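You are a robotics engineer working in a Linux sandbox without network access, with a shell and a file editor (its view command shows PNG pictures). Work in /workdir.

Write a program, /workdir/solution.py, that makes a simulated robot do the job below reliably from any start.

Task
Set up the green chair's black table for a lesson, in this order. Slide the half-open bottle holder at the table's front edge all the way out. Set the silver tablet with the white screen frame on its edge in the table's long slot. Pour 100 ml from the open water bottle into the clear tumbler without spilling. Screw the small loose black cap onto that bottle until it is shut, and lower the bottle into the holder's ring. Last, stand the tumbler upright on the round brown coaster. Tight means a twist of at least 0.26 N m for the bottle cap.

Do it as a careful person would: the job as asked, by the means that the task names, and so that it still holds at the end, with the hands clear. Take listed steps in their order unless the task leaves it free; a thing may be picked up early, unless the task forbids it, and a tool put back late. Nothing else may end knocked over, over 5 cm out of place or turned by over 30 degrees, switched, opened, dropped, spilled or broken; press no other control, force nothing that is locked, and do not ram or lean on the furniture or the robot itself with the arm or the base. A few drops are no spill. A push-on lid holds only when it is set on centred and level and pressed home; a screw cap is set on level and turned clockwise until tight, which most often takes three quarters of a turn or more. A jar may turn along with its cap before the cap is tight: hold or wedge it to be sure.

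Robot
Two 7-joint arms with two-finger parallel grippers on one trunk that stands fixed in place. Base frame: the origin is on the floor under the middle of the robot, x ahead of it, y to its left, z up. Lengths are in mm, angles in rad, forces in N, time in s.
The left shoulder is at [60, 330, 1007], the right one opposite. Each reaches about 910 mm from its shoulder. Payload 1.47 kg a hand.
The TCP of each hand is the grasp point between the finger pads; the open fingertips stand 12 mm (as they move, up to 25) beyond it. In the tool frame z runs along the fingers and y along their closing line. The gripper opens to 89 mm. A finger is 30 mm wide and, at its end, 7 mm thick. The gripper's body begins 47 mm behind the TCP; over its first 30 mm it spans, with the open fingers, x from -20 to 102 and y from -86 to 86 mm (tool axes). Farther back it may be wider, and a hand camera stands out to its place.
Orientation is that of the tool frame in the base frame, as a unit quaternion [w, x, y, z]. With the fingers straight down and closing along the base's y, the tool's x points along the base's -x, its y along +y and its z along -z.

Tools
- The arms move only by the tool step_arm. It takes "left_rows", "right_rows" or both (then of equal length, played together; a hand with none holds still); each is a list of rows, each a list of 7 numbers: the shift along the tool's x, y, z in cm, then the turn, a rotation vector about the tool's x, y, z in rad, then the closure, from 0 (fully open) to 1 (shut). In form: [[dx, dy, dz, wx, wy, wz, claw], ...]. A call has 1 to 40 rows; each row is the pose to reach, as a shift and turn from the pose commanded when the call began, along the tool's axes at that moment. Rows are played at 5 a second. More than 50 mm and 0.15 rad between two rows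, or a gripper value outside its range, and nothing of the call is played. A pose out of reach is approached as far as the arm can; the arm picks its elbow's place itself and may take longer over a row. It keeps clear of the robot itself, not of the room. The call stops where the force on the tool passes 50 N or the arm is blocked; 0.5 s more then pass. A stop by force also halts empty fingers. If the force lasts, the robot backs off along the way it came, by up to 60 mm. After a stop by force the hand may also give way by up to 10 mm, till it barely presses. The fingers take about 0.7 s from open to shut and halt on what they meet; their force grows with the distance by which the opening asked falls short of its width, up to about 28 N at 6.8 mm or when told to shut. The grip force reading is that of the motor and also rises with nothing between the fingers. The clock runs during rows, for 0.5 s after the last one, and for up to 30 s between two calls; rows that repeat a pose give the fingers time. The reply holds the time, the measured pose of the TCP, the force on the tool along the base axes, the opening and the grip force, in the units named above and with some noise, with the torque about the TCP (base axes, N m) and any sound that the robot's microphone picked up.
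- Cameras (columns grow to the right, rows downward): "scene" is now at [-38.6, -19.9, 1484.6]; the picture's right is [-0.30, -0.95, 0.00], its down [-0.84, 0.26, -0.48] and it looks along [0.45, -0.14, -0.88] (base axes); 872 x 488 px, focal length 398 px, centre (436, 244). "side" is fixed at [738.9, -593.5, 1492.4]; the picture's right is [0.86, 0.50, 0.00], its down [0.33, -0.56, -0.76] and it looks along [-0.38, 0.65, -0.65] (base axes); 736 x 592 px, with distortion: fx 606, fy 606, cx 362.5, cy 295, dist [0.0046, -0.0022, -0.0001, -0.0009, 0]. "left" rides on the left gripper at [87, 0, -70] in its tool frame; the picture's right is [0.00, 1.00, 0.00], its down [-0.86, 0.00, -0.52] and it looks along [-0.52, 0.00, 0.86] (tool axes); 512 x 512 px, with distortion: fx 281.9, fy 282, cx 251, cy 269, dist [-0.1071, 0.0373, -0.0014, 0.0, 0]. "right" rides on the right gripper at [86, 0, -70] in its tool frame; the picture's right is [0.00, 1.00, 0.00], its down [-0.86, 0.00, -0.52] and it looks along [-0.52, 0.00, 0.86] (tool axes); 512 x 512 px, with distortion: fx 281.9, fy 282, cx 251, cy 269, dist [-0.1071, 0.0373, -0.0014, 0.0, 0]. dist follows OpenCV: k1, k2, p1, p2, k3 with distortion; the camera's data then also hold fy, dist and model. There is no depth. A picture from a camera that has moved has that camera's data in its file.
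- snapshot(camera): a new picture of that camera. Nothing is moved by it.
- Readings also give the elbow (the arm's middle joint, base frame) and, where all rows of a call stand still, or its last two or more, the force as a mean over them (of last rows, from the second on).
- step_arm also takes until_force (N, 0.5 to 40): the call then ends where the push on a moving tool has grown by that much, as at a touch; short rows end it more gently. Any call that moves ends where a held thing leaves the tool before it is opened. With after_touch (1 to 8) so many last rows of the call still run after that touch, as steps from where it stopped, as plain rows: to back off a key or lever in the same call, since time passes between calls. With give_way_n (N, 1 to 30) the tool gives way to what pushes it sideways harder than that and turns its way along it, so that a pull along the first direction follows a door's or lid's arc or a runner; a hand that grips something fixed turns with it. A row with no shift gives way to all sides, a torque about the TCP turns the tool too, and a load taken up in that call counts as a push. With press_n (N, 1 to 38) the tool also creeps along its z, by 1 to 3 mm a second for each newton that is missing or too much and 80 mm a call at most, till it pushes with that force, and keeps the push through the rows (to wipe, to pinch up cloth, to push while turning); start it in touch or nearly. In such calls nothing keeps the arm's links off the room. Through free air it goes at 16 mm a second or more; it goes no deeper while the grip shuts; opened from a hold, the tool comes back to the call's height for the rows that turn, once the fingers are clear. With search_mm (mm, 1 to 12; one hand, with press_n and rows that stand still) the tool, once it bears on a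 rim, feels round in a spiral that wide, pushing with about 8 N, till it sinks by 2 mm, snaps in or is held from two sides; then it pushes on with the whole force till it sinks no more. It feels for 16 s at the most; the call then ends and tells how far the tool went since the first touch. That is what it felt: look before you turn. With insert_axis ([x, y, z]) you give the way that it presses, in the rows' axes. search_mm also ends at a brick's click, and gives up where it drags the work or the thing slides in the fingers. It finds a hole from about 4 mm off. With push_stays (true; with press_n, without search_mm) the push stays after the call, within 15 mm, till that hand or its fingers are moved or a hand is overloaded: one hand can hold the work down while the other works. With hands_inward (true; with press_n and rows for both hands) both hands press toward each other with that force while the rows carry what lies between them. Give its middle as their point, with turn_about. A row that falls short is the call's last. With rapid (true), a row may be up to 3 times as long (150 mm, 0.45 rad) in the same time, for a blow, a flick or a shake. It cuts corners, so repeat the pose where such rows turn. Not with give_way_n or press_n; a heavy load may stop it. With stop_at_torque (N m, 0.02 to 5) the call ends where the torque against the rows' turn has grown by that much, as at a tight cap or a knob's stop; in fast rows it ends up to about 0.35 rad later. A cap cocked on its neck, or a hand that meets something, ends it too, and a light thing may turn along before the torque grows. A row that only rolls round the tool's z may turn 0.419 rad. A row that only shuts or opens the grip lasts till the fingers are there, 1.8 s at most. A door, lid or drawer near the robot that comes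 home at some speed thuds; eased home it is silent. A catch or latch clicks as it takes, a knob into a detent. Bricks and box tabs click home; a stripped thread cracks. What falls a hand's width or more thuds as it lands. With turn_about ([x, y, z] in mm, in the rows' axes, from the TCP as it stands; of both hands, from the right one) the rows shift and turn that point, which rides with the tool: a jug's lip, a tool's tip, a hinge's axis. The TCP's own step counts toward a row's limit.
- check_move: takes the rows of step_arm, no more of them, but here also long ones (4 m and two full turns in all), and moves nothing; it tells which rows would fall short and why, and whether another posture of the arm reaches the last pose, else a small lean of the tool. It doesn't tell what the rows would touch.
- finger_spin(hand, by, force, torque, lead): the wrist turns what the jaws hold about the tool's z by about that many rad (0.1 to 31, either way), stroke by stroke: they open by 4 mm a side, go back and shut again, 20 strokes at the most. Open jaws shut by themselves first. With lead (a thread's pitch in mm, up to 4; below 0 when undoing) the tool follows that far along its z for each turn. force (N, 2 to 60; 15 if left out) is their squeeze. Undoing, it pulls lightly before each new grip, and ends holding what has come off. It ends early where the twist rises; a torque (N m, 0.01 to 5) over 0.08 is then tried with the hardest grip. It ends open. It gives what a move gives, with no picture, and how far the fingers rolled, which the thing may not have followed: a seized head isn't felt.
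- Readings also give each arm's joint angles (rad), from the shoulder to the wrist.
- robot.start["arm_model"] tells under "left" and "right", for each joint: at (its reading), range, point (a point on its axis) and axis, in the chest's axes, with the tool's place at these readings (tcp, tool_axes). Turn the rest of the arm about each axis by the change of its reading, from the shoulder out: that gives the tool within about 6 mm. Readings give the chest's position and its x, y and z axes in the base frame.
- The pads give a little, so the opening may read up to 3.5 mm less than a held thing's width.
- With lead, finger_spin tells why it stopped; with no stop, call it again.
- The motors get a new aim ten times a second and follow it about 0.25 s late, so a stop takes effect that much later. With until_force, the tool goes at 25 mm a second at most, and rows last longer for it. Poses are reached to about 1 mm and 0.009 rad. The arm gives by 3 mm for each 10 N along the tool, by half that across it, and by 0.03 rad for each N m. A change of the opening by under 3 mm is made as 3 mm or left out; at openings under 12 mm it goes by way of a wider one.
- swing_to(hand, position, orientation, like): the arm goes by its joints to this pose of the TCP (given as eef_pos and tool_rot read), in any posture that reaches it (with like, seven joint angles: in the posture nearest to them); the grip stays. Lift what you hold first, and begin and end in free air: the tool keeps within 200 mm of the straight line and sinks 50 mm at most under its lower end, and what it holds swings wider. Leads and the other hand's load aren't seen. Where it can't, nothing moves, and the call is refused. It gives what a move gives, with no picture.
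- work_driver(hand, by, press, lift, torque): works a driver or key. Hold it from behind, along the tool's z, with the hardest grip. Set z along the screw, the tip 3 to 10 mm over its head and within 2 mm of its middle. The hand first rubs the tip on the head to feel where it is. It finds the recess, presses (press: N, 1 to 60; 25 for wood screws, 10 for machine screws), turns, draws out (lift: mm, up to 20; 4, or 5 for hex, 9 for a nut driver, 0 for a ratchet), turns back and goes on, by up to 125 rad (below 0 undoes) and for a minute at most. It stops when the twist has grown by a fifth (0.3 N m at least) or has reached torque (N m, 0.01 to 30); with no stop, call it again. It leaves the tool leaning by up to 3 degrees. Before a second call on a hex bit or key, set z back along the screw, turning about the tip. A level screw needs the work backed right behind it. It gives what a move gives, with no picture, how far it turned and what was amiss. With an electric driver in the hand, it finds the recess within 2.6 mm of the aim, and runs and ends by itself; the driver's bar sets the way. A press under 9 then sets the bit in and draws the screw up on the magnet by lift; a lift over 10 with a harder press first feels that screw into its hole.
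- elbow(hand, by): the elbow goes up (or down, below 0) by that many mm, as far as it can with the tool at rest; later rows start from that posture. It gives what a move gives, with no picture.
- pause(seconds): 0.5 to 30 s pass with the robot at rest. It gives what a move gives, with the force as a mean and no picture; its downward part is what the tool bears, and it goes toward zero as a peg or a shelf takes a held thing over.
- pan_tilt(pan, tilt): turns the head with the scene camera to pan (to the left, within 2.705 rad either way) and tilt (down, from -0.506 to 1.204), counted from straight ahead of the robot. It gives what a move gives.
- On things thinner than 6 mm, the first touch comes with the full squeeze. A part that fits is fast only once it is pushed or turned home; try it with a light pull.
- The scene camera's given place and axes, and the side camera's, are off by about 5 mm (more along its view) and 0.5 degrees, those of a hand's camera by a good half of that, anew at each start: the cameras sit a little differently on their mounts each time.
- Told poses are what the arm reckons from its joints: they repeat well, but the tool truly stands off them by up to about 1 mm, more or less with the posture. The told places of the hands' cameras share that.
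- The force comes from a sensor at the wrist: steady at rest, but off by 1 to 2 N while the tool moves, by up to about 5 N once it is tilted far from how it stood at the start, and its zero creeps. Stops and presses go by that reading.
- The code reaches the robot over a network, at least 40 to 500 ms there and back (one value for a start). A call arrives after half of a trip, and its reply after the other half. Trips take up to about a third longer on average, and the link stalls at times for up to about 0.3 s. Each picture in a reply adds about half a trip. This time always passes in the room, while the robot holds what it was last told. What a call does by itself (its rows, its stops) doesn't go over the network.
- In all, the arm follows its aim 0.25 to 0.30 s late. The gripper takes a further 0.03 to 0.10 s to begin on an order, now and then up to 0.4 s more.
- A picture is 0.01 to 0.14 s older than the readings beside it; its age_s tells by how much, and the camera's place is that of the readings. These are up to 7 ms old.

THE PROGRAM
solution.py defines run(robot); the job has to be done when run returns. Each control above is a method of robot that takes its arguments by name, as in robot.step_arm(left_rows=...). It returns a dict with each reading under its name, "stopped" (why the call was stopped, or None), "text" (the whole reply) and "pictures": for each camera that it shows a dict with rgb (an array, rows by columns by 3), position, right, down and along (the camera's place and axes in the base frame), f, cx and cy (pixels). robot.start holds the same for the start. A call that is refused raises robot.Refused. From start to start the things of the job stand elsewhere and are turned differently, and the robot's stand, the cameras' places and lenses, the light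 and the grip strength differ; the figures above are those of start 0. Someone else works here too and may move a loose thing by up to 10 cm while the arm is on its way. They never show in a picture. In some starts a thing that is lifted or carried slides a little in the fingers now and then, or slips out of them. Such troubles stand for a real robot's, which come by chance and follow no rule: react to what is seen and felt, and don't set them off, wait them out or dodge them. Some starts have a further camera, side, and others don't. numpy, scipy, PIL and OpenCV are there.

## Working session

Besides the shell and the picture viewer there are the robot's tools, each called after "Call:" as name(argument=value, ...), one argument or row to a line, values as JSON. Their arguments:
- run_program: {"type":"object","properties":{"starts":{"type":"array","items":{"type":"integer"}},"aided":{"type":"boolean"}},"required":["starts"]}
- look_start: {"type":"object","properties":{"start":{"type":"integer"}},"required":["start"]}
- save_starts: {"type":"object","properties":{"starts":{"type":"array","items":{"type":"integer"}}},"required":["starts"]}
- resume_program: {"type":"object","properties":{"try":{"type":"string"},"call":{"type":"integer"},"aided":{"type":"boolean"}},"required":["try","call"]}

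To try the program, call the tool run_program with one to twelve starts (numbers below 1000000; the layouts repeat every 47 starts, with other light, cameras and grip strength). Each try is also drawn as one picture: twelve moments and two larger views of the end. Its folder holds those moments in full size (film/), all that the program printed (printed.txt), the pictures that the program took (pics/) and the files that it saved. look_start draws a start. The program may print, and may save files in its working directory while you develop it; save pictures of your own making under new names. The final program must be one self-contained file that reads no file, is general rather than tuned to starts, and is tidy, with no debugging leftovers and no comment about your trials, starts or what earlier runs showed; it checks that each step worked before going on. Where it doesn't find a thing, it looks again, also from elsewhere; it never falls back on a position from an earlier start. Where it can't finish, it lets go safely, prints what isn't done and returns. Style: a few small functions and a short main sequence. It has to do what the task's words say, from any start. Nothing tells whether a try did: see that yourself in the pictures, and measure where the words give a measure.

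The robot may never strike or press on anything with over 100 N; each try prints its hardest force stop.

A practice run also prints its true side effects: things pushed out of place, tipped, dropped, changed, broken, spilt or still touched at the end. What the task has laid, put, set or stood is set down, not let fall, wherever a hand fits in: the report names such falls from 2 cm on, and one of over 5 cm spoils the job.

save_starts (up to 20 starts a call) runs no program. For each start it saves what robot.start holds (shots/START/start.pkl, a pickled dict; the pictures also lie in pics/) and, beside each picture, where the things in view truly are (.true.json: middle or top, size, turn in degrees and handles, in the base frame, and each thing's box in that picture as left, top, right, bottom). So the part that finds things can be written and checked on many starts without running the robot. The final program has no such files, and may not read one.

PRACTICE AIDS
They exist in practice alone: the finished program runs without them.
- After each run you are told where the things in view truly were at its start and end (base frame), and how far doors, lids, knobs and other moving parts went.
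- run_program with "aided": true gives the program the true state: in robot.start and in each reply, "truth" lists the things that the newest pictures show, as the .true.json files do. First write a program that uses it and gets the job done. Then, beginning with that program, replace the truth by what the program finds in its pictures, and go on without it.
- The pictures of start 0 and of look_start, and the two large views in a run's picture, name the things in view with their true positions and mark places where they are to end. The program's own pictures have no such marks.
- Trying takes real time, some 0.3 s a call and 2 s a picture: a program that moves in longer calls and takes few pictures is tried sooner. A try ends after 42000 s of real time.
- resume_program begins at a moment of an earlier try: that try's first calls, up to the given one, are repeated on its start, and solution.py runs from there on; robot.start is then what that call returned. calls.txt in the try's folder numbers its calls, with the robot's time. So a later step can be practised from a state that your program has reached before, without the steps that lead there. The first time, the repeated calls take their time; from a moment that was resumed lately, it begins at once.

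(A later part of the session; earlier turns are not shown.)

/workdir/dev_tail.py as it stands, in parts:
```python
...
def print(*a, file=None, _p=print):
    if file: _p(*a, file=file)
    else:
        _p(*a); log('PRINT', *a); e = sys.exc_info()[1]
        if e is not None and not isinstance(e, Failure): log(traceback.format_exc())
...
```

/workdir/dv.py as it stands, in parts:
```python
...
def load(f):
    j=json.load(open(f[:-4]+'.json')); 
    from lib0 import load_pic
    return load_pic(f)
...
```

Call:
run_program(
  starts=[262,263,264,265,267,268,269,270,271,272,273,274],
  aided=true,
)

```text
start 262: the program ran to its end; ended at 550 s after 310 calls; force stops 0; side effects: none; picture: runs/040_start262/film.png
truly, at the start (base frame, mm): green chair bottle holder middle [351.0, 164.0, 759.0], slid to 60.0 (shut 0.0, open 102.0); tablet middle [500.0, -170.0, 775.0], turned -179.0 degrees; green chair tablet slot top [364.0, -85.0, 757.0], turned -89.0 degrees; water bottle middle [515.0, 54.0, 857.0], turned 0.0 degrees; tumbler middle [703.0, 8.0, 816.0], turned 79.0 degrees; green chair bottle holder ring top [326.0, 164.0, 710.0], turned -89.0 degrees; coaster middle [636.0, -154.0, 773.0], turned 157.0 degrees; bottle cap middle [520.0, 150.0, 777.0], turned -90.0 degrees; green chair holder stirrup middle [344.0, 164.0, 724.0], turned to -37.1 degrees (shut -90.0, open 0.0); green chair table middle [548.0, -21.0, 761.0], turned to -0.0 degrees (shut 0.0, open 268.0)
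truly, at the end (base frame, mm): green chair bottle holder middle [309.0, 162.0, 759.0], slid to 101.9 (shut 0.0, open 102.0); tablet middle [368.0, -130.0, 826.0], turned -9.0 degrees; green chair tablet slot top [365.0, -86.0, 757.0], turned -88.0 degrees; water bottle middle [285.0, 159.0, 797.0], turned 117.0 degrees; tumbler middle [636.0, -149.0, 822.0], turned 80.0 degrees; green chair bottle holder ring top [284.0, 161.0, 710.0], turned -88.0 degrees; coaster middle [637.0, -154.0, 773.0], turned 157.0 degrees; bottle cap middle [285.0, 159.0, 880.0], turned -172.0 degrees
truly, parts that move: green chair bottle holder slides from 0 (shut) to 102 (open) mm: 60 at the start, 60 to 102 on the way, 101.9 at the end; green chair holder stirrup turns from -90 (shut) to 0 (open) degrees: -37.1 at the start, -37.1 to 0 on the way, -0 at the end; green chair table turns from 0 (shut) to 268 (open) degrees: -0 at the start, -0 to -0 on the way, -0 at the end; silver tablet power button slides from 0 (shut) to 0 (open) mm: -0 at the start, -0 to -0 on the way, -0 at the end; silver tablet volume down button slides from 0 (shut) to 0 (open) mm: -0 at the start, -0 to -0 on the way, -0 at the end; green chair table bracket turns from 0 (shut) to -100 (open) degrees: 0 at the start, 0 to 0 on the way, 0 at the end
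The tumbler holds about 100 ml.

start 263: the program ran to its end; ended at 549 s after 296 calls; force stops 0; side effects: none; picture: runs/040_start263/film.png
truly, at the start (base frame, mm): green chair bottle holder middle [301.0, 164.0, 759.0], slid to 60.0 (shut 0.0, open 102.0); tablet middle [451.0, -170.0, 776.0], turned -180.0 degrees; green chair tablet slot top [315.0, -85.0, 757.0], turned -89.0 degrees; water bottle middle [476.0, 56.0, 857.0], turned 33.0 degrees; tumbler middle [643.0, 121.0, 816.0], turned -49.0 degrees; green chair bottle holder ring top [276.0, 163.0, 710.0], turned -89.0 degrees; coaster middle [567.0, -150.0, 773.0], turned -97.0 degrees; bottle cap middle [470.0, 150.0, 777.0], turned -90.0 degrees; green chair table middle [498.0, -21.0, 761.0], turned to -0.0 degrees (shut 0.0, open 268.0); green chair holder stirrup middle [294.0, 164.0, 724.0], turned to -37.1 degrees (shut -90.0, open 0.0)
truly, at the end (base frame, mm): green chair bottle holder middle [259.0, 163.0, 759.0], slid to 102.0 (shut 0.0, open 102.0); tablet middle [320.0, -128.0, 826.0], turned -9.0 degrees; green chair tablet slot top [315.0, -85.0, 757.0], turned -88.0 degrees; water bottle middle [237.0, 163.0, 797.0], turned 151.0 degrees; tumbler middle [570.0, -173.0, 822.0], turned -49.0 degrees; green chair bottle holder ring top [235.0, 162.0, 710.0], turned -88.0 degrees; coaster middle [568.0, -176.0, 773.0], turned -77.0 degrees; bottle cap middle [237.0, 163.0, 880.0], turned -177.0 degrees
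truly, parts that move: green chair bottle holder slides from 0 (shut) to 102 (open) mm: 60 at the start, 60 to 102 on the way, 102 at the end; green chair table turns from 0 (shut) to 268 (open) degrees: -0 at the start, -0 to -0 on the way, -0 at the end; green chair holder stirrup turns from -90 (shut) to 0 (open) degrees: -37.1 at the start, -37.1 to 0 on the way, -0 at the end; green chair table bracket turns from 0 (shut) to -100 (open) degrees: 0.1 at the start, 0 to 0.1 on the way, 0.1 at the end; silver tablet power button slides from 0 (shut) to 0 (open) mm: -0 at the start, -0 to -0 on the way, -0 at the end; silver tablet volume down button slides from 0 (shut) to 0 (open) mm: -0 at the start, -0 to -0 on the way, -0 at the end
The tumbler holds about 101 ml.

start 264: the program ran to its end; ended at 534 s after 304 calls; force stops 0; side effects: none; picture: runs/040_start264/film.png
truly, at the start (base frame, mm): green chair bottle holder middle [351.0, 164.0, 759.0], slid to 60.0 (shut 0.0, open 102.0); tablet middle [502.0, -170.0, 775.0], turned -180.0 degrees; green chair tablet slot top [365.0, -85.0, 757.0], turned -89.0 degrees; water bottle middle [511.0, 81.0, 857.0], turned 100.0 degrees; tumbler middle [685.0, 125.0, 816.0], turned -56.0 degrees; green chair bottle holder ring top [326.0, 163.0, 710.0], turned -89.0 degrees; coaster middle [667.0, -84.0, 773.0], turned 103.0 degrees; bottle cap middle [520.0, 150.0, 777.0], turned -90.0 degrees; green chair holder stirrup middle [344.0, 164.0, 724.0], turned to -37.1 degrees (shut -90.0, open 0.0); green chair table middle [548.0, -21.0, 761.0], turned to -0.0 degrees (shut 0.0, open 268.0)
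truly, at the end (base frame, mm): green chair bottle holder middle [309.0, 162.0, 759.0], slid to 102.0 (shut 0.0, open 102.0); tablet middle [367.0, -131.0, 826.0], turned -10.0 degrees; green chair tablet slot top [365.0, -86.0, 757.0], turned -88.0 degrees; water bottle middle [284.0, 164.0, 797.0], turned -136.0 degrees; tumbler middle [664.0, -82.0, 822.0], turned -57.0 degrees; coaster middle [668.0, -84.0, 773.0], turned 103.0 degrees; bottle cap middle [284.0, 164.0, 880.0], turned 177.0 degrees
truly, parts that move: green chair bottle holder slides from 0 (shut) to 102 (open) mm: 60 at the start, 60 to 102 on the way, 102 at the end; green chair holder stirrup turns from -90 (shut) to 0 (open) degrees: -37.1 at the start, -37.1 to 0 on the way, -0 at the end; green chair table turns from 0 (shut) to 268 (open) degrees: -0 at the start, -0 to -0 on the way, -0 at the end; silver tablet power button slides from 0 (shut) to 0 (open) mm: -0 at the start, -0 to -0 on the way, -0 at the end; green chair table bracket turns from 0 (shut) to -100 (open) degrees: 0.1 at the start, 0.1 to 0.1 on the way, 0.1 at the end
The tumbler holds about 99 ml.

start 265: the program ran to its end; ended at 571 s after 296 calls; force stops 0; side effects: none; picture: runs/040_start265/film.png
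truly, at the start (base frame, mm): green chair bottle holder middle [351.0, 164.0, 759.0], slid to 60.0 (shut 0.0, open 102.0); tablet middle [502.0, -170.0, 775.0], turned -180.0 degrees; green chair tablet slot top [365.0, -85.0, 757.0], turned -89.0 degrees; water bottle middle [571.0, 65.0, 857.0], turned -130.0 degrees; tumbler middle [641.0, 196.0, 816.0], turned 21.0 degrees; green chair bottle holder ring top [326.0, 164.0, 710.0], turned -89.0 degrees; coaster middle [691.0, -127.0, 773.0], turned 174.0 degrees; green chair table middle [548.0, -21.0, 761.0], turned to -0.0 degrees (shut 0.0, open 268.0); bottle cap middle [520.0, 150.0, 777.0], turned -90.0 degrees
truly, at the end (base frame, mm): green chair bottle holder middle [309.0, 161.0, 759.0], slid to 102.0 (shut 0.0, open 102.0); tablet middle [370.0, -130.0, 826.0], turned -10.0 degrees; green chair tablet slot top [365.0, -86.0, 757.0], turned -88.0 degrees; water bottle middle [282.0, 162.0, 797.0], turned -7.0 degrees; tumbler middle [691.0, -123.0, 822.0], turned 21.0 degrees; coaster middle [692.0, -128.0, 773.0], turned 174.0 degrees; bottle cap middle [282.0, 162.0, 880.0], turned -123.0 degrees
truly, parts that move: green chair bottle holder slides from 0 (shut) to 102 (open) mm: 60 at the start, 60 to 102 on the way, 102 at the end; green chair table turns from 0 (shut) to 268 (open) degrees: -0 at the start, -0 to -0 on the way, -0 at the end; green chair table bracket turns from 0 (shut) to -100 (open) degrees: 0 at the start, 0 to 0.1 on the way, 0.1 at the end; green chair holder stirrup turns from -90 (shut) to 0 (open) degrees: -37.1 at the start, -37.1 to 0 on the way, -0 at the end; silver tablet power button slides from 0 (shut) to 0 (open) mm: -0 at the start, -0 to -0 on the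 way, -0 at the end; green chair swing arm turns from 0 (shut) to -75 (open) degrees: 0.1 at the start, 0.1 to 0.1 on the way, 0.1 at the end
The tumbler holds about 99 ml.

start 267: the program ran to its end; ended at 557 s after 297 calls; force stops 0; side effects: none; picture: runs/040_start267/film.png
truly, at the start (base frame, mm): green chair bottle holder middle [351.0, 114.0, 759.0], slid to 60.0 (shut 0.0, open 102.0); tablet middle [502.0, -220.0, 775.0], turned -180.0 degrees; green chair tablet slot top [365.0, -135.0, 757.0], turned -89.0 degrees; water bottle middle [515.0, -18.0, 857.0], turned -37.0 degrees; tumbler middle [655.0, 44.0, 816.0], turned -133.0 degrees; green chair bottle holder ring top [326.0, 113.0, 710.0], turned -89.0 degrees; coaster middle [663.0, -226.0, 773.0], turned 107.0 degrees; green chair table middle [548.0, -71.0, 761.0], turned to -0.0 degrees (shut 0.0, open 268.0)
truly, at the end (base frame, mm): green chair bottle holder middle [309.0, 112.0, 759.0], slid to 102.0 (shut 0.0, open 102.0); tablet middle [368.0, -181.0, 826.0], turned -9.0 degrees; green chair tablet slot top [365.0, -136.0, 757.0], turned -88.0 degrees; water bottle middle [283.0, 113.0, 797.0], turned 94.0 degrees; tumbler middle [660.0, -219.0, 822.0], turned -133.0 degrees; coaster middle [664.0, -226.0, 773.0], turned 107.0 degrees; bottle cap middle [283.0, 113.0, 880.0], turned 108.0 degrees
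truly, parts that move: green chair bottle holder slides from 0 (shut) to 102 (open) mm: 60 at the start, 60 to 102 on the way, 102 at the end; green chair table turns from 0 (shut) to 268 (open) degrees: -0 at the start, -0 to -0 on the way, -0 at the end; green chair table bracket turns from 0 (shut) to -100 (open) degrees: 0 at the start, 0 to 0.1 on the way, 0.1 at the end; green chair holder stirrup turns from -90 (shut) to 0 (open) degrees: -37.1 at the start, -37.1 to 0 on the way, -0 at the end; silver tablet power button slides from 0 (shut) to 0 (open) mm: -0 at the start, -0 to -0 on the way, -0 at the end; green chair swing arm turns from 0 (shut) to -75 (open) degrees: 0 at the start, 0 to 0 on the way, -0 at the end
The tumbler holds about 98 ml.

start 268: the program ran to its end; ended at 555 s after 334 calls; force stops 0; side effects: none; picture: runs/040_start268/film.png
truly, at the start (base frame, mm): green chair bottle holder middle [401.0, 164.0, 759.0], slid to 60.0 (shut 0.0, open 102.0); tablet middle [550.0, -170.0, 775.0], turned -179.0 degrees; green chair tablet slot top [414.0, -85.0, 757.0], turned -89.0 degrees; water bottle middle [588.0, -7.0, 857.0], turned 3.0 degrees; tumbler middle [707.0, 68.0, 816.0], turned -26.0 degrees; green chair bottle holder ring top [376.0, 164.0, 710.0], turned -89.0 degrees; coaster middle [740.0, -228.0, 773.0], turned -158.0 degrees; bottle cap middle [570.0, 150.0, 777.0], turned -90.0 degrees
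truly, at the end (base frame, mm): green chair bottle holder middle [359.0, 163.0, 759.0], slid to 102.0 (shut 0.0, open 102.0); tablet middle [420.0, -129.0, 826.0], turned -8.0 degrees; green chair tablet slot top [415.0, -85.0, 757.0], turned -89.0 degrees; water bottle middle [335.0, 165.0, 797.0], turned 123.0 degrees; tumbler middle [740.0, -224.0, 822.0], turned -26.0 degrees; green chair bottle holder ring top [335.0, 162.0, 710.0], turned -89.0 degrees; coaster middle [741.0, -228.0, 773.0], turned -158.0 degrees; bottle cap middle [334.0, 165.0, 880.0], turned 141.0 degrees
truly, parts that move: green chair bottle holder slides from 0 (shut) to 102 (open) mm: 60 at the start, 60 to 102 on the way, 102 at the end; green chair table turns from 0 (shut) to 268 (open) degrees: -0 at the start, -0 to -0 on the way, -0 at the end; green chair holder stirrup turns from -90 (shut) to 0 (open) degrees: -37.1 at the start, -37.1 to 0 on the way, -0 at the end; green chair table bracket turns from 0 (shut) to -100 (open) degrees: 0 at the start, 0 to 0.1 on the way, 0.1 at the end; silver tablet power button slides from 0 (shut) to 0 (open) mm: -0 at the start, -0 to -0 on the way, -0 at the end; green chair swing arm turns from 0 (shut) to -75 (open) degrees: -0 at the start, -0 to -0 on the way, -0 at the end
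The tumbler holds about 104 ml.

start 269: the program ran to its end; ended at 498 s after 297 calls; force stops 0; side effects: none; picture: runs/040_start269/film.png
truly, at the start (base frame, mm): green chair bottle holder middle [351.0, 164.0, 759.0], slid to 60.0 (shut 0.0, open 102.0); tablet middle [502.0, -170.0, 775.0], turned -180.0 degrees; green chair tablet slot top [365.0, -85.0, 757.0], turned -89.0 degrees; water bottle middle [534.0, 48.0, 857.0], turned 28.0 degrees; tumbler middle [662.0, 130.0, 816.0], turned -109.0 degrees; green chair bottle holder ring top [326.0, 163.0, 710.0], turned -89.0 degrees; coaster middle [674.0, -170.0, 773.0], turned -7.0 degrees
truly, at the end (base frame, mm): green chair bottle holder middle [309.0, 162.0, 759.0], slid to 102.0 (shut 0.0, open 102.0); tablet middle [369.0, -128.0, 826.0], turned -9.0 degrees; green chair tablet slot top [365.0, -86.0, 757.0], turned -88.0 degrees; water bottle middle [282.0, 161.0, 797.0], turned 150.0 degrees; tumbler middle [675.0, -165.0, 822.0], turned -110.0 degrees; green chair bottle holder ring top [284.0, 161.0, 710.0], turned -88.0 degrees; coaster middle [675.0, -171.0, 773.0], turned -7.0 degrees; bottle cap middle [282.0, 161.0, 880.0], turned -106.0 degrees
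truly, parts that move: green chair bottle holder slides from 0 (shut) to 102 (open) mm: 60 at the start, 60 to 102 on the way, 102 at the end; green chair table turns from 0 (shut) to 268 (open) degrees: -0 at the start, -0 to -0 on the way, -0 at the end; green chair holder stirrup turns from -90 (shut) to 0 (open) degrees: -37.1 at the start, -37.1 to 0 on the way, -0 at the end; silver tablet power button slides from 0 (shut) to 0 (open) mm: -0 at the start, -0 to -0 on the way, -0 at the end; green chair table bracket turns from 0 (shut) to -100 (open) degrees: 0.1 at the start, 0.1 to 0.1 on the way, 0.1 at the end; green chair swing arm turns from 0 (shut) to -75 (open) degrees: 0 at the start, 0 to 0 on the way, 0 at the end
The tumbler holds about 99 ml.

start 270: the program ran to its end; ended at 604 s after 310 calls; force stops 0; side effects: none; picture: runs/040_start270/film.png
truly, at the start (base frame, mm): green chair bottle holder middle [301.0, 164.0, 759.0], slid to 60.0 (shut 0.0, open 102.0); tablet middle [451.0, -170.0, 775.0], turned -179.0 degrees; green chair tablet slot top [314.0, -85.0, 757.0], turned -89.0 degrees; water bottle middle [463.0, 32.0, 857.0], turned -11.0 degrees; tumbler middle [579.0, 38.0, 816.0], turned 106.0 degrees; green chair bottle holder ring top [276.0, 164.0, 710.0], turned -89.0 degrees; coaster middle [610.0, -94.0, 773.0], turned -158.0 degrees; bottle cap middle [470.0, 150.0, 777.0], turned -90.0 degrees; green chair table middle [498.0, -21.0, 761.0], turned to -0.0 degrees (shut 0.0, open 268.0); green chair holder stirrup middle [294.0, 164.0, 724.0], turned to -37.1 degrees (shut -90.0, open 0.0); green chair table bracket middle [597.0, 157.0, 741.0], turned to 0.0 degrees (shut 0.0, open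 -100.0)
truly, at the end (base frame, mm): green chair bottle holder middle [259.0, 162.0, 759.0], slid to 102.0 (shut 0.0, open 102.0); tablet middle [319.0, -130.0, 826.0], turned -10.0 degrees; green chair tablet slot top [315.0, -86.0, 757.0], turned -88.0 degrees; water bottle middle [234.0, 163.0, 797.0], turned 121.0 degrees; tumbler middle [611.0, -92.0, 822.0], turned 106.0 degrees; green chair bottle holder ring top [234.0, 161.0, 710.0], turned -88.0 degrees; coaster middle [611.0, -95.0, 773.0], turned -157.0 degrees; bottle cap middle [233.0, 163.0, 880.0], turned 143.0 degrees
truly, parts that move: green chair bottle holder slides from 0 (shut) to 102 (open) mm: 60 at the start, 60 to 102 on the way, 102 at the end; green chair table turns from 0 (shut) to 268 (open) degrees: -0 at the start, -0 to -0 on the way, -0 at the end; green chair holder stirrup turns from -90 (shut) to 0 (open) degrees: -37.1 at the start, -37.1 to 0 on the way, -0 at the end; green chair table bracket turns from 0 (shut) to -100 (open) degrees: 0 at the start, 0 to 0.1 on the way, 0.1 at the end; silver tablet power button slides from 0 (shut) to 0 (open) mm: -0 at the start, -0 to -0 on the way, -0 at the end; green chair swing arm turns from 0 (shut) to -75 (open) degrees: 0.1 at the start, 0.1 to 0.1 on the way, 0.1 at the end
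The tumbler holds about 99 ml.

start 271: the program ran to its end; ended at 519 s after 301 calls; force stops 0; side effects: none; picture: runs/040_start271/film.png
truly, at the start (base frame, mm): green chair bottle holder middle [351.0, 164.0, 759.0], slid to 60.0 (shut 0.0, open 102.0); tablet middle [500.0, -170.0, 775.0], turned -179.0 degrees; green chair tablet slot top [364.0, -85.0, 757.0], turned -89.0 degrees; water bottle middle [523.0, 40.0, 857.0], turned -36.0 degrees; tumbler middle [658.0, -52.0, 816.0], turned 160.0 degrees; green chair bottle holder ring top [326.0, 164.0, 710.0], turned -89.0 degrees; coaster middle [684.0, -232.0, 773.0], turned 118.0 degrees; bottle cap middle [520.0, 150.0, 777.0], turned -90.0 degrees
truly, at the end (base frame, mm): green chair bottle holder middle [309.0, 162.0, 759.0], slid to 102.0 (shut 0.0, open 102.0); tablet middle [367.0, -132.0, 826.0], turned -8.0 degrees; green chair tablet slot top [365.0, -86.0, 757.0], turned -88.0 degrees; water bottle middle [286.0, 163.0, 797.0], turned 79.0 degrees; tumbler middle [686.0, -229.0, 822.0], turned 159.0 degrees; green chair bottle holder ring top [284.0, 161.0, 710.0], turned -88.0 degrees; coaster middle [685.0, -232.0, 773.0], turned 118.0 degrees; bottle cap middle [286.0, 163.0, 880.0], turned -179.0 degrees
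truly, parts that move: green chair bottle holder slides from 0 (shut) to 102 (open) mm: 60 at the start, 60 to 102 on the way, 102 at the end; green chair table turns from 0 (shut) to 268 (open) degrees: -0 at the start, -0 to -0 on the way, -0 at the end; green chair holder stirrup turns from -90 (shut) to 0 (open) degrees: -37.1 at the start, -37.1 to 0 on the way, -0 at the end; silver tablet power button slides from 0 (shut) to 0 (open) mm: -0 at the start, -0 to -0 on the way, -0 at the end; silver tablet volume down button slides from 0 (shut) to 0 (open) mm: -0 at the start, -0 to -0 on the way, -0 at the end; green chair table bracket turns from 0 (shut) to -100 (open) degrees: 0.1 at the start, 0.1 to 0.1 on the way, 0.1 at the end
The tumbler holds about 101 ml.

start 272: the program ran to its end; ended at 553 s after 296 calls; force stops 0; side effects: none; picture: runs/040_start272/film.png
truly, at the start (base frame, mm): green chair bottle holder middle [351.0, 114.0, 759.0], slid to 60.0 (shut 0.0, open 102.0); tablet middle [502.0, -220.0, 775.0], turned -180.0 degrees; green chair tablet slot top [365.0, -135.0, 757.0], turned -89.0 degrees; water bottle middle [510.0, -37.0, 857.0], turned 24.0 degrees; tumbler middle [695.0, 155.0, 816.0], turned -7.0 degrees; green chair bottle holder ring top [326.0, 113.0, 710.0], turned -89.0 degrees; coaster middle [634.0, -221.0, 773.0], turned 25.0 degrees; bottle cap middle [520.0, 100.0, 777.0], turned -90.0 degrees; green chair table middle [548.0, -71.0, 761.0], turned to -0.0 degrees (shut 0.0, open 268.0); green chair holder stirrup middle [344.0, 114.0, 724.0], turned to -37.1 degrees (shut -90.0, open 0.0)
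truly, at the end (base frame, mm): green chair bottle holder middle [309.0, 111.0, 759.0], slid to 102.0 (shut 0.0, open 102.0); tablet middle [369.0, -179.0, 826.0], turned -9.0 degrees; green chair tablet slot top [366.0, -136.0, 757.0], turned -88.0 degrees; water bottle middle [283.0, 110.0, 797.0], turned 147.0 degrees; tumbler middle [634.0, -216.0, 822.0], turned -6.0 degrees; green chair bottle holder ring top [285.0, 111.0, 710.0], turned -88.0 degrees; coaster middle [636.0, -221.0, 773.0], turned 26.0 degrees; bottle cap middle [283.0, 110.0, 880.0], turned 178.0 degrees
truly, parts that move: green chair bottle holder slides from 0 (shut) to 102 (open) mm: 60 at the start, 60 to 102 on the way, 102 at the end; green chair table turns from 0 (shut) to 268 (open) degrees: -0 at the start, -0 to -0 on the way, -0 at the end; green chair holder stirrup turns from -90 (shut) to 0 (open) degrees: -37.1 at the start, -37.1 to 0 on the way, -0 at the end; green chair table bracket turns from 0 (shut) to -100 (open) degrees: 0 at the start, 0 to 0.3 on the way, 0.3 at the end; silver tablet power button slides from 0 (shut) to 0 (open) mm: -0 at the start, -0 to -0 on the way, -0 at the end; green chair swing arm turns from 0 (shut) to -75 (open) degrees: 0 at the start, 0 to 0 on the way, -0 at the end
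The tumbler holds about 99 ml.

start 273: the program ran to its end; ended at 541 s after 307 calls; force stops 0; side effects: none; picture: runs/040_start273/film.png
truly, at the start (base frame, mm): green chair bottle holder middle [351.0, 114.0, 759.0], slid to 60.0 (shut 0.0, open 102.0); tablet middle [500.0, -220.0, 775.0], turned -179.0 degrees; green chair tablet slot top [364.0, -135.0, 757.0], turned -89.0 degrees; water bottle middle [510.0, -11.0, 857.0], turned 110.0 degrees; tumbler middle [694.0, -8.0, 816.0], turned -72.0 degrees; green chair bottle holder ring top [326.0, 114.0, 710.0], turned -89.0 degrees; coaster middle [649.0, -293.0, 773.0], turned 93.0 degrees; bottle cap middle [520.0, 100.0, 777.0], turned -90.0 degrees; green chair table middle [548.0, -71.0, 761.0], turned to -0.0 degrees (shut 0.0, open 268.0); green chair holder stirrup middle [344.0, 114.0, 724.0], turned to -37.1 degrees (shut -90.0, open 0.0)
truly, at the end (base frame, mm): green chair bottle holder middle [309.0, 111.0, 759.0], slid to 102.0 (shut 0.0, open 102.0); tablet middle [367.0, -182.0, 826.0], turned -8.0 degrees; green chair tablet slot top [365.0, -136.0, 757.0], turned -88.0 degrees; water bottle middle [286.0, 111.0, 797.0], turned -116.0 degrees; tumbler middle [647.0, -288.0, 822.0], turned -71.0 degrees; green chair bottle holder ring top [284.0, 111.0, 710.0], turned -88.0 degrees; coaster middle [650.0, -294.0, 773.0], turned 93.0 degrees; bottle cap middle [286.0, 111.0, 880.0], turned -174.0 degrees
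truly, parts that move: green chair bottle holder slides from 0 (shut) to 102 (open) mm: 60 at the start, 60 to 102 on the way, 102 at the end; green chair table turns from 0 (shut) to 268 (open) degrees: -0 at the start, -0 to -0 on the way, -0 at the end; green chair holder stirrup turns from -90 (shut) to 0 (open) degrees: -37.1 at the start, -37.1 to 0 on the way, -0 at the end; green chair table bracket turns from 0 (shut) to -100 (open) degrees: 0 at the start, 0 to 0.1 on the way, 0.1 at the end; silver tablet power button slides from 0 (shut) to 0 (open) mm: -0 at the start, -0 to -0 on the way, -0 at the end
The tumbler holds about 100 ml.

start 274: the program ran to its end; ended at 676 s after 321 calls; force stops 0; side effects: none; picture: runs/040_start274/film.png
truly, at the start (base frame, mm): green chair bottle holder middle [401.0, 164.0, 759.0], slid to 60.0 (shut 0.0, open 102.0); tablet middle [550.0, -170.0, 775.0], turned -179.0 degrees; green chair tablet slot top [414.0, -85.0, 757.0], turned -89.0 degrees; water bottle middle [579.0, 5.0, 857.0], turned -90.0 degrees; tumbler middle [680.0, 62.0, 816.0], turned 88.0 degrees; green chair bottle holder ring top [376.0, 164.0, 710.0], turned -89.0 degrees; coaster middle [732.0, -86.0, 773.0], turned -20.0 degrees; green chair table middle [598.0, -21.0, 761.0], turned to -0.0 degrees (shut 0.0, open 268.0); green chair holder stirrup middle [394.0, 164.0, 724.0], turned to -37.1 degrees (shut -90.0, open 0.0); bottle cap middle [570.0, 150.0, 777.0], turned -90.0 degrees
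truly, at the end (base frame, mm): green chair bottle holder middle [359.0, 162.0, 759.0], slid to 101.9 (shut 0.0, open 102.0); tablet middle [417.0, -130.0, 826.0], turned -10.0 degrees; green chair tablet slot top [415.0, -85.0, 757.0], turned -88.0 degrees; water bottle middle [336.0, 160.0, 797.0], turned 25.0 degrees; tumbler middle [730.0, -82.0, 822.0], turned 88.0 degrees; green chair bottle holder ring top [335.0, 162.0, 710.0], turned -88.0 degrees; coaster middle [732.0, -87.0, 773.0], turned -20.0 degrees; bottle cap middle [336.0, 160.0, 880.0], turned 118.0 degrees
truly, parts that move: green chair bottle holder slides from 0 (shut) to 102 (open) mm: 60 at the start, 60 to 102 on the way, 101.9 at the end; green chair table turns from 0 (shut) to 268 (open) degrees: -0 at the start, -0 to -0 on the way, -0 at the end; green chair holder stirrup turns from -90 (shut) to 0 (open) degrees: -37.1 at the start, -37.1 to 0 on the way, -0.1 at the end; green chair table bracket turns from 0 (shut) to -100 (open) degrees: 0 at the start, 0 to 0.1 on the way, 0.1 at the end; silver tablet power button slides from 0 (shut) to 0 (open) mm: -0 at the start, -0 to -0 on the way, -0 at the end
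The tumbler holds about 99 ml.
```

```bash
cd /workdir && python anom.py 040 400
```

```text
start262 None 43.9 42.3 74.8 74.8 93.7 92.8 97.1 99.7 100.4 roll8.95 | #259 water bottle [ 4. -3. -27.] release/grip; #259 bottle cap [ 4. -3. -27.] release/grip; see tumbler l span 12 score 0.60/0.60 NO; see tumbler l span 12 score 0.59/0.60 NO; err coaster [-2.0, 5.8]
start263 None 43.1 43.1 70.5 68.8 88.4 87.6 101.4 101.4 roll8.90 | #59 coaster [ 1. -26. 0.] push_tablet/move
start264 None 58.0 57.2 85.1 86.8 95.4 95.4 99.8 99.0 roll8.97 | see coaster llll span 130 score 0.37/0.40 NO; see tumbler l span 12 score 0.57/0.61 NO; see tumbler l span 12 score 0.60/0.61 NO
start265 None 38.7 36.3 59.9 59.1 86.7 87.5 97.9 98.8 roll8.72 | see cap llll span 130 score 0.23/0.40 NO
start267 None 43.7 43.7 66.8 65.2 95.7 94.7 100.0 98.3 roll9.05 | see coaster llll span 130 score 0.18/0.40 NO; err coaster [-4.4, 5.9]; err coaster [-3.4, 4.9]
start268 None 61.2 60.4 83.2 82.5 102.4 103.9 roll9.07 | err coaster [-0.7, 4.7]
start269 None 53.7 52.9 87.5 87.5 91.8 91.8 98.7 98.6 roll8.91 | #227 bottle cap [ 0. -1. -8.] screw_cap_on/seat_cap
start270 None 59.6 58.8 89.3 89.3 96.2 95.3 99.8 99.0 roll8.90 | err table [1.4, 5.4]; see coaster llll span 130 score 0.37/0.40 NO; see tumbler l span 12 score 0.47/0.53 NO; see tumbler l span 12 score 0.46/0.54 NO
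start271 None 60.9 60.9 86.4 85.6 93.3 95.0 100.2 101.1 roll8.95 | see coaster llll span 130 score 0.19/0.40 NO; #232 bottle cap [ 0. -1. -8.] screw_cap_on/seat_cap; err tumbler [4.7, 1.2]
start272 None 60.6 61.4 79.2 78.4 99.0 99.0 roll9.05 | err table [-1.2, 5.2]; err coaster [-2.7, 5.5]; err coaster [-2.1, 4.9]
start273 None 57.2 58.8 86.0 85.9 94.5 95.5 101.6 99.8 roll9.05 | see coaster llll span 130 score 0.32/0.40 NO; err coaster [-1.7, 4.7]; err coaster [-2.0, 5.9]; err coaster [-2.4, 6.9]
start274 None 62.4 64.0 81.9 81.9 99.9 99.2 roll8.86 | see coaster llll span 130 score 0.23/0.40 NO; #242 bottle cap [ 1. 0. -8.] screw_cap_on/seat_cap; see tumbler l span 12 score 0.37/0.52 NO; err coaster [-4.0, 5.6]; err coaster [-2.8, 4.9]
```

```bash
cd /workdir && grep -n -B12 -A6 "TRUE #259 water" runs/040_start262/log.txt | cut -c1-230; echo; for s in 262 264 270 274; do echo == $s; grep -B3 -A8 -m1 "see tumbler l span 12.* NO" runs/040_start$s/log.txt | cut -c1-150; done
```

```text
270-  TRUE #253 bottle cap moved [-28.  25.  -1.] to [289. 152. 961.]
271-#253 452s carry/bear l [292.0, 152.1, 973.6] F [0.5, 0.3, -2.3] w 31.6 q[-0.3 -0.9 0.7 2.5 0.6 1.4 0 ] {'until_force': 3}  
272-  TRUE #254 water bottle moved [-9. 10.  1.] to [278. 163. 879.]
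273-  TRUE #254 bottle cap moved [-10.  10.   1.] to [279. 162. 962.]
274-#254 454s carry/bear l [282.3, 162.2, 974.8] F [0.4, 0.1, -2.2] w 31.6 q[-0.3 -1  0.7 2.6 0.6 1.4 0.1] {'until_force': 3}  
275-  see table ls span 30 score 0.43/0.25 ok [365.1 -85.3   1.6] err [0.1 0.7]
276-  TRUE #257 water bottle moved [  1.   0. -11.] to [279. 163. 868.]
277-  TRUE #257 bottle cap moved [  1.   0. -11.] to [280. 162. 951.]
278-#257 456s lower_into/move l [283.1, 162.2, 963.5] F [0.5, 0.5, -1.9] w 31.6 q[-0.3 -1  0.7 2.6 0.6 1.4 0.1]   
279-  TRUE #258 water bottle moved [  2.  -1. -44.] to [281. 162. 824.]
280-  TRUE #258 bottle cap moved [  1.   0. -44.] to [281. 162. 907.]
281-#258 459s lower_into/feel l [283.9, 162.0, 919.1] F [1.6, -0.2, -1.7] w 31.6 q[-0.3 -0.9 0.8 2.7 0.7 1.3 0.1] {'until_force': 2.5}  stopped in row 13 (left hand): 
282:  TRUE #259 water bottle moved [  4.  -3. -27.] to [285. 159. 797.]
283-  TRUE #259 bottle cap moved [  4.  -3. -27.] to [285. 159. 880.]
284-#259 460s release/grip l [283.2, 161.7, 919.1] F [0.5, 0.6, 0.1] w 61.5 q[-0.3 -0.9 0.8 2.7 0.7 1.3 0.1]   
285-#260 462s withdraw/move l [283.0, 162.5, 1060.0] F [0.2, 0.6, -0.2] w 61.5 q[-0.3 -0.9 0.6 2.3 0.5 1.6 0.1]   
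286-== step 6 stand the tumbler on the coaster at call 260
287-#261 465s travel/swing r [330.1, -479.8, 1100.0] F [0.1, -0.4, 0.0] w 88.7 q[ 0.2 -0.7 -0.5 2.2 -0.3 1.6 -1.2]   
288-#262 467s travel/swing l [512.9, 117.6, 1080.1] F [0.1, 0.4, -0.4] w 61.5 q[ 0.1 -0.3 0.2 2.2 0.8 0.9 1.3]   

== 262
  see coaster l span 12 score 0.94/0.25 ok [ 635.2 -152.9    0. ] err [-1.8  2.1]
#266 471s travel/swing l [521.7, 139.1, 1079.4] F [0.5, 0.2, -0.1] w 88.4 q[-0.1 -0.3 0.4 2.3 0.5 0.7 1.4]   
  see table ls span 30 score 0.57/0.25 ok [364.3 -85.7   1.7] err [-0.7  0.3]
  see tumbler l span 12 score 0.60/0.60 NO [701.9   9.2   0. ] err  true [703.0, 7.0, 816.0]
#269 477s travel/swing l [469.8, 67.9, 1079.8] F [0.4, 0.5, 0.0] w 88.4 q[ 0.7 -0.2 -0  2 -0.2 1.1 -2.6]   
#271 480s travel/swing l [473.5, 48.8, 1079.9] F [0.6, 0.3, 0.2] w 88.4 q[ 0.7 -0.1 -0.1 1.8 -0.2 1.2 -0.8]   
#273 483s travel/swing l [514.1, 121.6, 1079.5] F [0.5, 0.6, 0.3] w 88.4 q[ 0.3 -0.1 0.1 1.9 0.2 1.2 0.3]   
#275 485s travel/swing l [507.8, 149.3, 1080.2] F [0.4, 0.8, 0.2] w 88.4 q[-0.1 -0.2 0.4 2  0.3 1.2 1.6]   
  see tumbler llll span 330 score 0.57/0.40 ok [702.3   9.4   0. ] err [-0.7  2.4]
#277 487s travel/swing l [522.5, 139.4, 1079.5] F [0.3, 0.8, 0.1] w 88.4 q[-0.1 -0.3 0.4 2.2 0.5 0.7 1.5]   
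  see table ls span 30 score 0.57/0.25 ok [364.2 -85.7   1.7] err [-0.8  0.3]
  see tumbler l span 12 score 0.59/0.60 NO [702.3   9.4   0. ] err  true [703.0, 7.0, 816.0]
== 264
  see coaster l span 12 score 0.95/0.25 ok [664.9 -81.8   0. ] err [-3.1  2.2]
#262 458s travel/swing l [546.0, 213.6, 1080.1] F [0.3, -0.1, -0.1] w 88.3 q[-0.3 -0.3 0.4 2.1 0.4 0.9 1.4]   
  see table ls span 30 score 0.57/0.25 ok [364.8 -85.6   1.9] err [-0.2  0.4]
  see tumbler l span 12 score 0.57/0.61 NO [683.5 126.9   0. ] err  true [685.0, 125.0, 816.0]
#265 464s travel/swing l [469.2, 67.8, 1079.9] F [0.6, 0.3, 0.0] w 88.3 q[ 0.7 -0.2 -0  1.9 -0.1 1.1 -2.6]   
#267 467s travel/swing l [474.0, 48.9, 1080.3] F [1.2, -0.2, 0.1] w 88.3 q[ 0.7 -0.1 -0  1.9 -0.2 1.2 -0.8]   
#269 469s travel/swing l [514.5, 121.7, 1080.1] F [0.3, 0.0, -0.3] w 88.3 q[ 0.3 -0.1 0.1 1.9 0.2 1.2 0.4]   
#271 472s travel/swing l [507.5, 149.9, 1079.9] F [0.3, 0.1, -0.1] w 88.3 q[-0.1 -0.2 0.4 2  0.3 1.2 1.6]   
  see tumbler llll span 330 score 0.54/0.40 ok [683.4 127.1   0. ] err [-1.6  2.1]
#273 473s travel/swing l [546.4, 213.9, 1080.0] F [0.5, 0.2, 0.0] w 88.3 q[-0.3 -0.3 0.4 2.1 0.4 0.9 1.4]   
  see table ls span 30 score 0.56/0.25 ok [364.7 -85.7   1.9] err [-0.3  0.3]
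  see tumbler l span 12 score 0.60/0.61 NO [683.4 127.1   0. ] err  true [685.0, 125.0, 816.0]
== 270
  see coaster l span 12 score 0.85/0.25 ok [610.5 -94.6   0. ] err [-0.5  0.4]
#267 520s travel/swing l [512.7, 117.4, 1080.0] F [0.7, -0.6, 0.1] w 88.7 q[-0.2 -0.2 0.5 2  0.3 1.1 1.6]   
  see table ls span 30 score 0.68/0.25 ok [315.6 -86.1   1.7] err [ 0.6 -0.1]
  see tumbler l span 12 score 0.47/0.53 NO [581.3  36.2   0. ] err  true [579.0, 37.0, 816.0]
#270 527s travel/swing l [420.7, 67.0, 1079.7] F [0.8, -0.5, -0.1] w 88.7 q[ 0.7 -0.3 -0  2.1 -0.2 1.1 -2.5]   
#272 530s travel/swing l [458.0, 27.5, 1080.2] F [0.8, -0.2, 0.2] w 88.7 q[ 0.6 0  0.1 1.7 -0.2 1.4 -0.8]   
#274 533s travel/swing l [505.8, 103.4, 1079.8] F [0.1, -0.1, -0.3] w 88.7 q[ 0.5 0 -0  1.7 0.1 1.4 0.4]   
#276 536s travel/swing l [458.4, 148.6, 1080.1] F [0.2, -0.6, -0.2] w 88.7 q[-0.2 -0.4 0.5 2.1 0.4 1.2 1.5]   
  see tumbler llll span 330 score 0.54/0.40 ok [581.5  36.4   0. ] err [ 2.5 -0.6]
#278 538s travel/swing l [512.5, 117.2, 1080.7] F [0.6, -0.7, 0.3] w 88.7 q[-0.2 -0.2 0.6 2  0.3 1.1 1.6]   
  see table ls span 30 score 0.69/0.25 ok [315.6 -86.2   1.7] err [ 0.6 -0.2]
  see tumbler l span 12 score 0.46/0.54 NO [581.5  36.4   0. ] err  true [579.0, 37.0, 816.0]
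== 274
  see coaster l span 12 score 0.81/0.25 ok [730.2 -82.    0. ] err [-2.8  4. ]
#278 581s travel/swing l [532.5, 166.5, 1080.2] F [0.1, -0.5, 0.0] w 88.7 q[-0.2 -0.3 0.4 2.2 0.4 0.8 1.4]   
  see table ls span 30 score 0.69/0.25 ok [414.7 -84.9   1.7] err [-0.3  0.1]
  see tumbler l span 12 score 0.37/0.52 NO [682.4  62.6   0. ] err  true [681.0, 62.0, 816.0]
#281 589s travel/swing l [494.4, 82.9, 1079.8] F [0.1, -0.7, 0.0] w 88.7 q[ 0.6 -0.2 -0  2 -0.1 1 -2.7]   
#283 593s travel/swing l [485.9, 69.1, 1080.3] F [0.1, -0.4, 0.0] w 88.7 q[ 0.8 -0.2 -0.2 2 -0.3 1 -0.8]   
#285 596s travel/swing l [520.7, 137.3, 1080.1] F [-0.2, -0.5, 0.1] w 88.7 q[ 0.2 -0.2 0.2 2  0.2 1  0.3]   
#287 599s travel/swing l [529.5, 159.1, 1079.8] F [0.1, -0.6, -0.6] w 88.7 q[-0.1 -0.2 0.3 2  0.3 1.1 1.5]   
  see tumbler llll span 330 score 0.63/0.40 ok [682.5  62.7   0. ] err [1.5 0.7]
#289 602s travel/swing l [532.9, 166.1, 1079.7] F [-0.1, -0.3, -0.2] w 88.7 q[-0.2 -0.3 0.4 2.2 0.4 0.8 1.4]   
  see table ls span 30 score 0.69/0.25 ok [414.6 -84.7   1.7] err [-0.4  0.3]
  see tumbler l span 12 score 0.37/0.52 NO [682.5  62.7   0. ] err  true [681.0, 62.0, 816.0]
```

```bash
cd /workdir && grep -h "lower_into/feel l" runs/03[789]_*/log.txt runs/040_*/log.txt | awk '{print $7, $9,$10,$11}' | tr '\n' ';' | cut -c1-1500; echo; grep -h "lower_into/feel r" runs/03[789]_*/log.txt runs/040_*/log.txt | awk '{print $7}' | tr '\n' ' '; echo; python - <<'E'
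import pickle
c=pickle.load(open('runs/040_start262/pics.pkl','rb'))['calls']
for x in c:
    if x['n'] in (257,258): print(x['n'],x['stopped'],x['left_ft_force'],x['left_ft_torque'])
E
```

```text
892.5] [0.1, -0.1, -1.7];893.2] [-0.2, -0.5, -2.0];892.8] [-0.3, 0.3, -1.0];892.3] [0.3, -0.1, -2.2];892.6] [-0.1, 0.1, -2.0];892.9] [-0.2, 0.2, 0.4];892.2] [0.2, -0.7, -2.3];893.5] [0.5, 0.5, -0.7];893.0] [0.3, 0.1, 0.3];892.9] [-0.6, 0.3, -0.7];893.0] [0.1, -0.2, -2.4];891.8] [-0.9, -0.5, -2.1];892.4] [0.1, 0.4, -0.7];893.4] [0.3, 0.7, -2.0];892.8] [0.1, -0.3, 0.1];893.1] [-0.6, 0.9, -1.7];893.0] [-0.3, 0.2, -2.3];891.5] [0.4, -0.7, -1.6];892.6] [0.1, -0.3, -2.4];892.4] [-0.7, 0.3, -0.4];919.1] [1.6, -0.2, -1.7];893.2] [0.5, -0.9, -2.8];892.7] [0.7, 0.0, -2.1];892.3] [-0.2, 0.6, 0.4];892.4] [-0.2, 0.3, -1.9];893.1] [-0.1, -0.2, -0.2];892.8] [-0.1, 0.0, -0.8];893.2] [0.3, -0.1, -2.1];892.7] [-0.4, 0.0, -1.4];893.4] [0.3, -0.2, -2.0];892.4] [-0.3, 0.1, -1.1];894.0] [-0.1, -1.1, -1.8];

826.6] 825.7] 827.9] 825.7] 825.3] 825.7] 824.7] 825.0] 825.0] 824.8] 826.2] 824.8] 825.5] 824.4] 825.5] 825.4] 824.3] 826.6] 825.4] 825.3] 825.8] 825.7] 824.9] 826.2] 825.1] 824.4] 826.6] 824.5] 826.5] 825.4] 826.5] 825.4] 825.1] 825.5] 825.2] 
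257 None [0.5, 0.5, -1.9] [-0.08, 0.05, 0.0]
258 stopped in row 13 (left hand): the force on the tool changed by as much as was asked; the commanded pose now lies on the row's line, as far along as the tool got [1.6, -0.2, -1.7] [-0.19, -0.16, 0.0]
```

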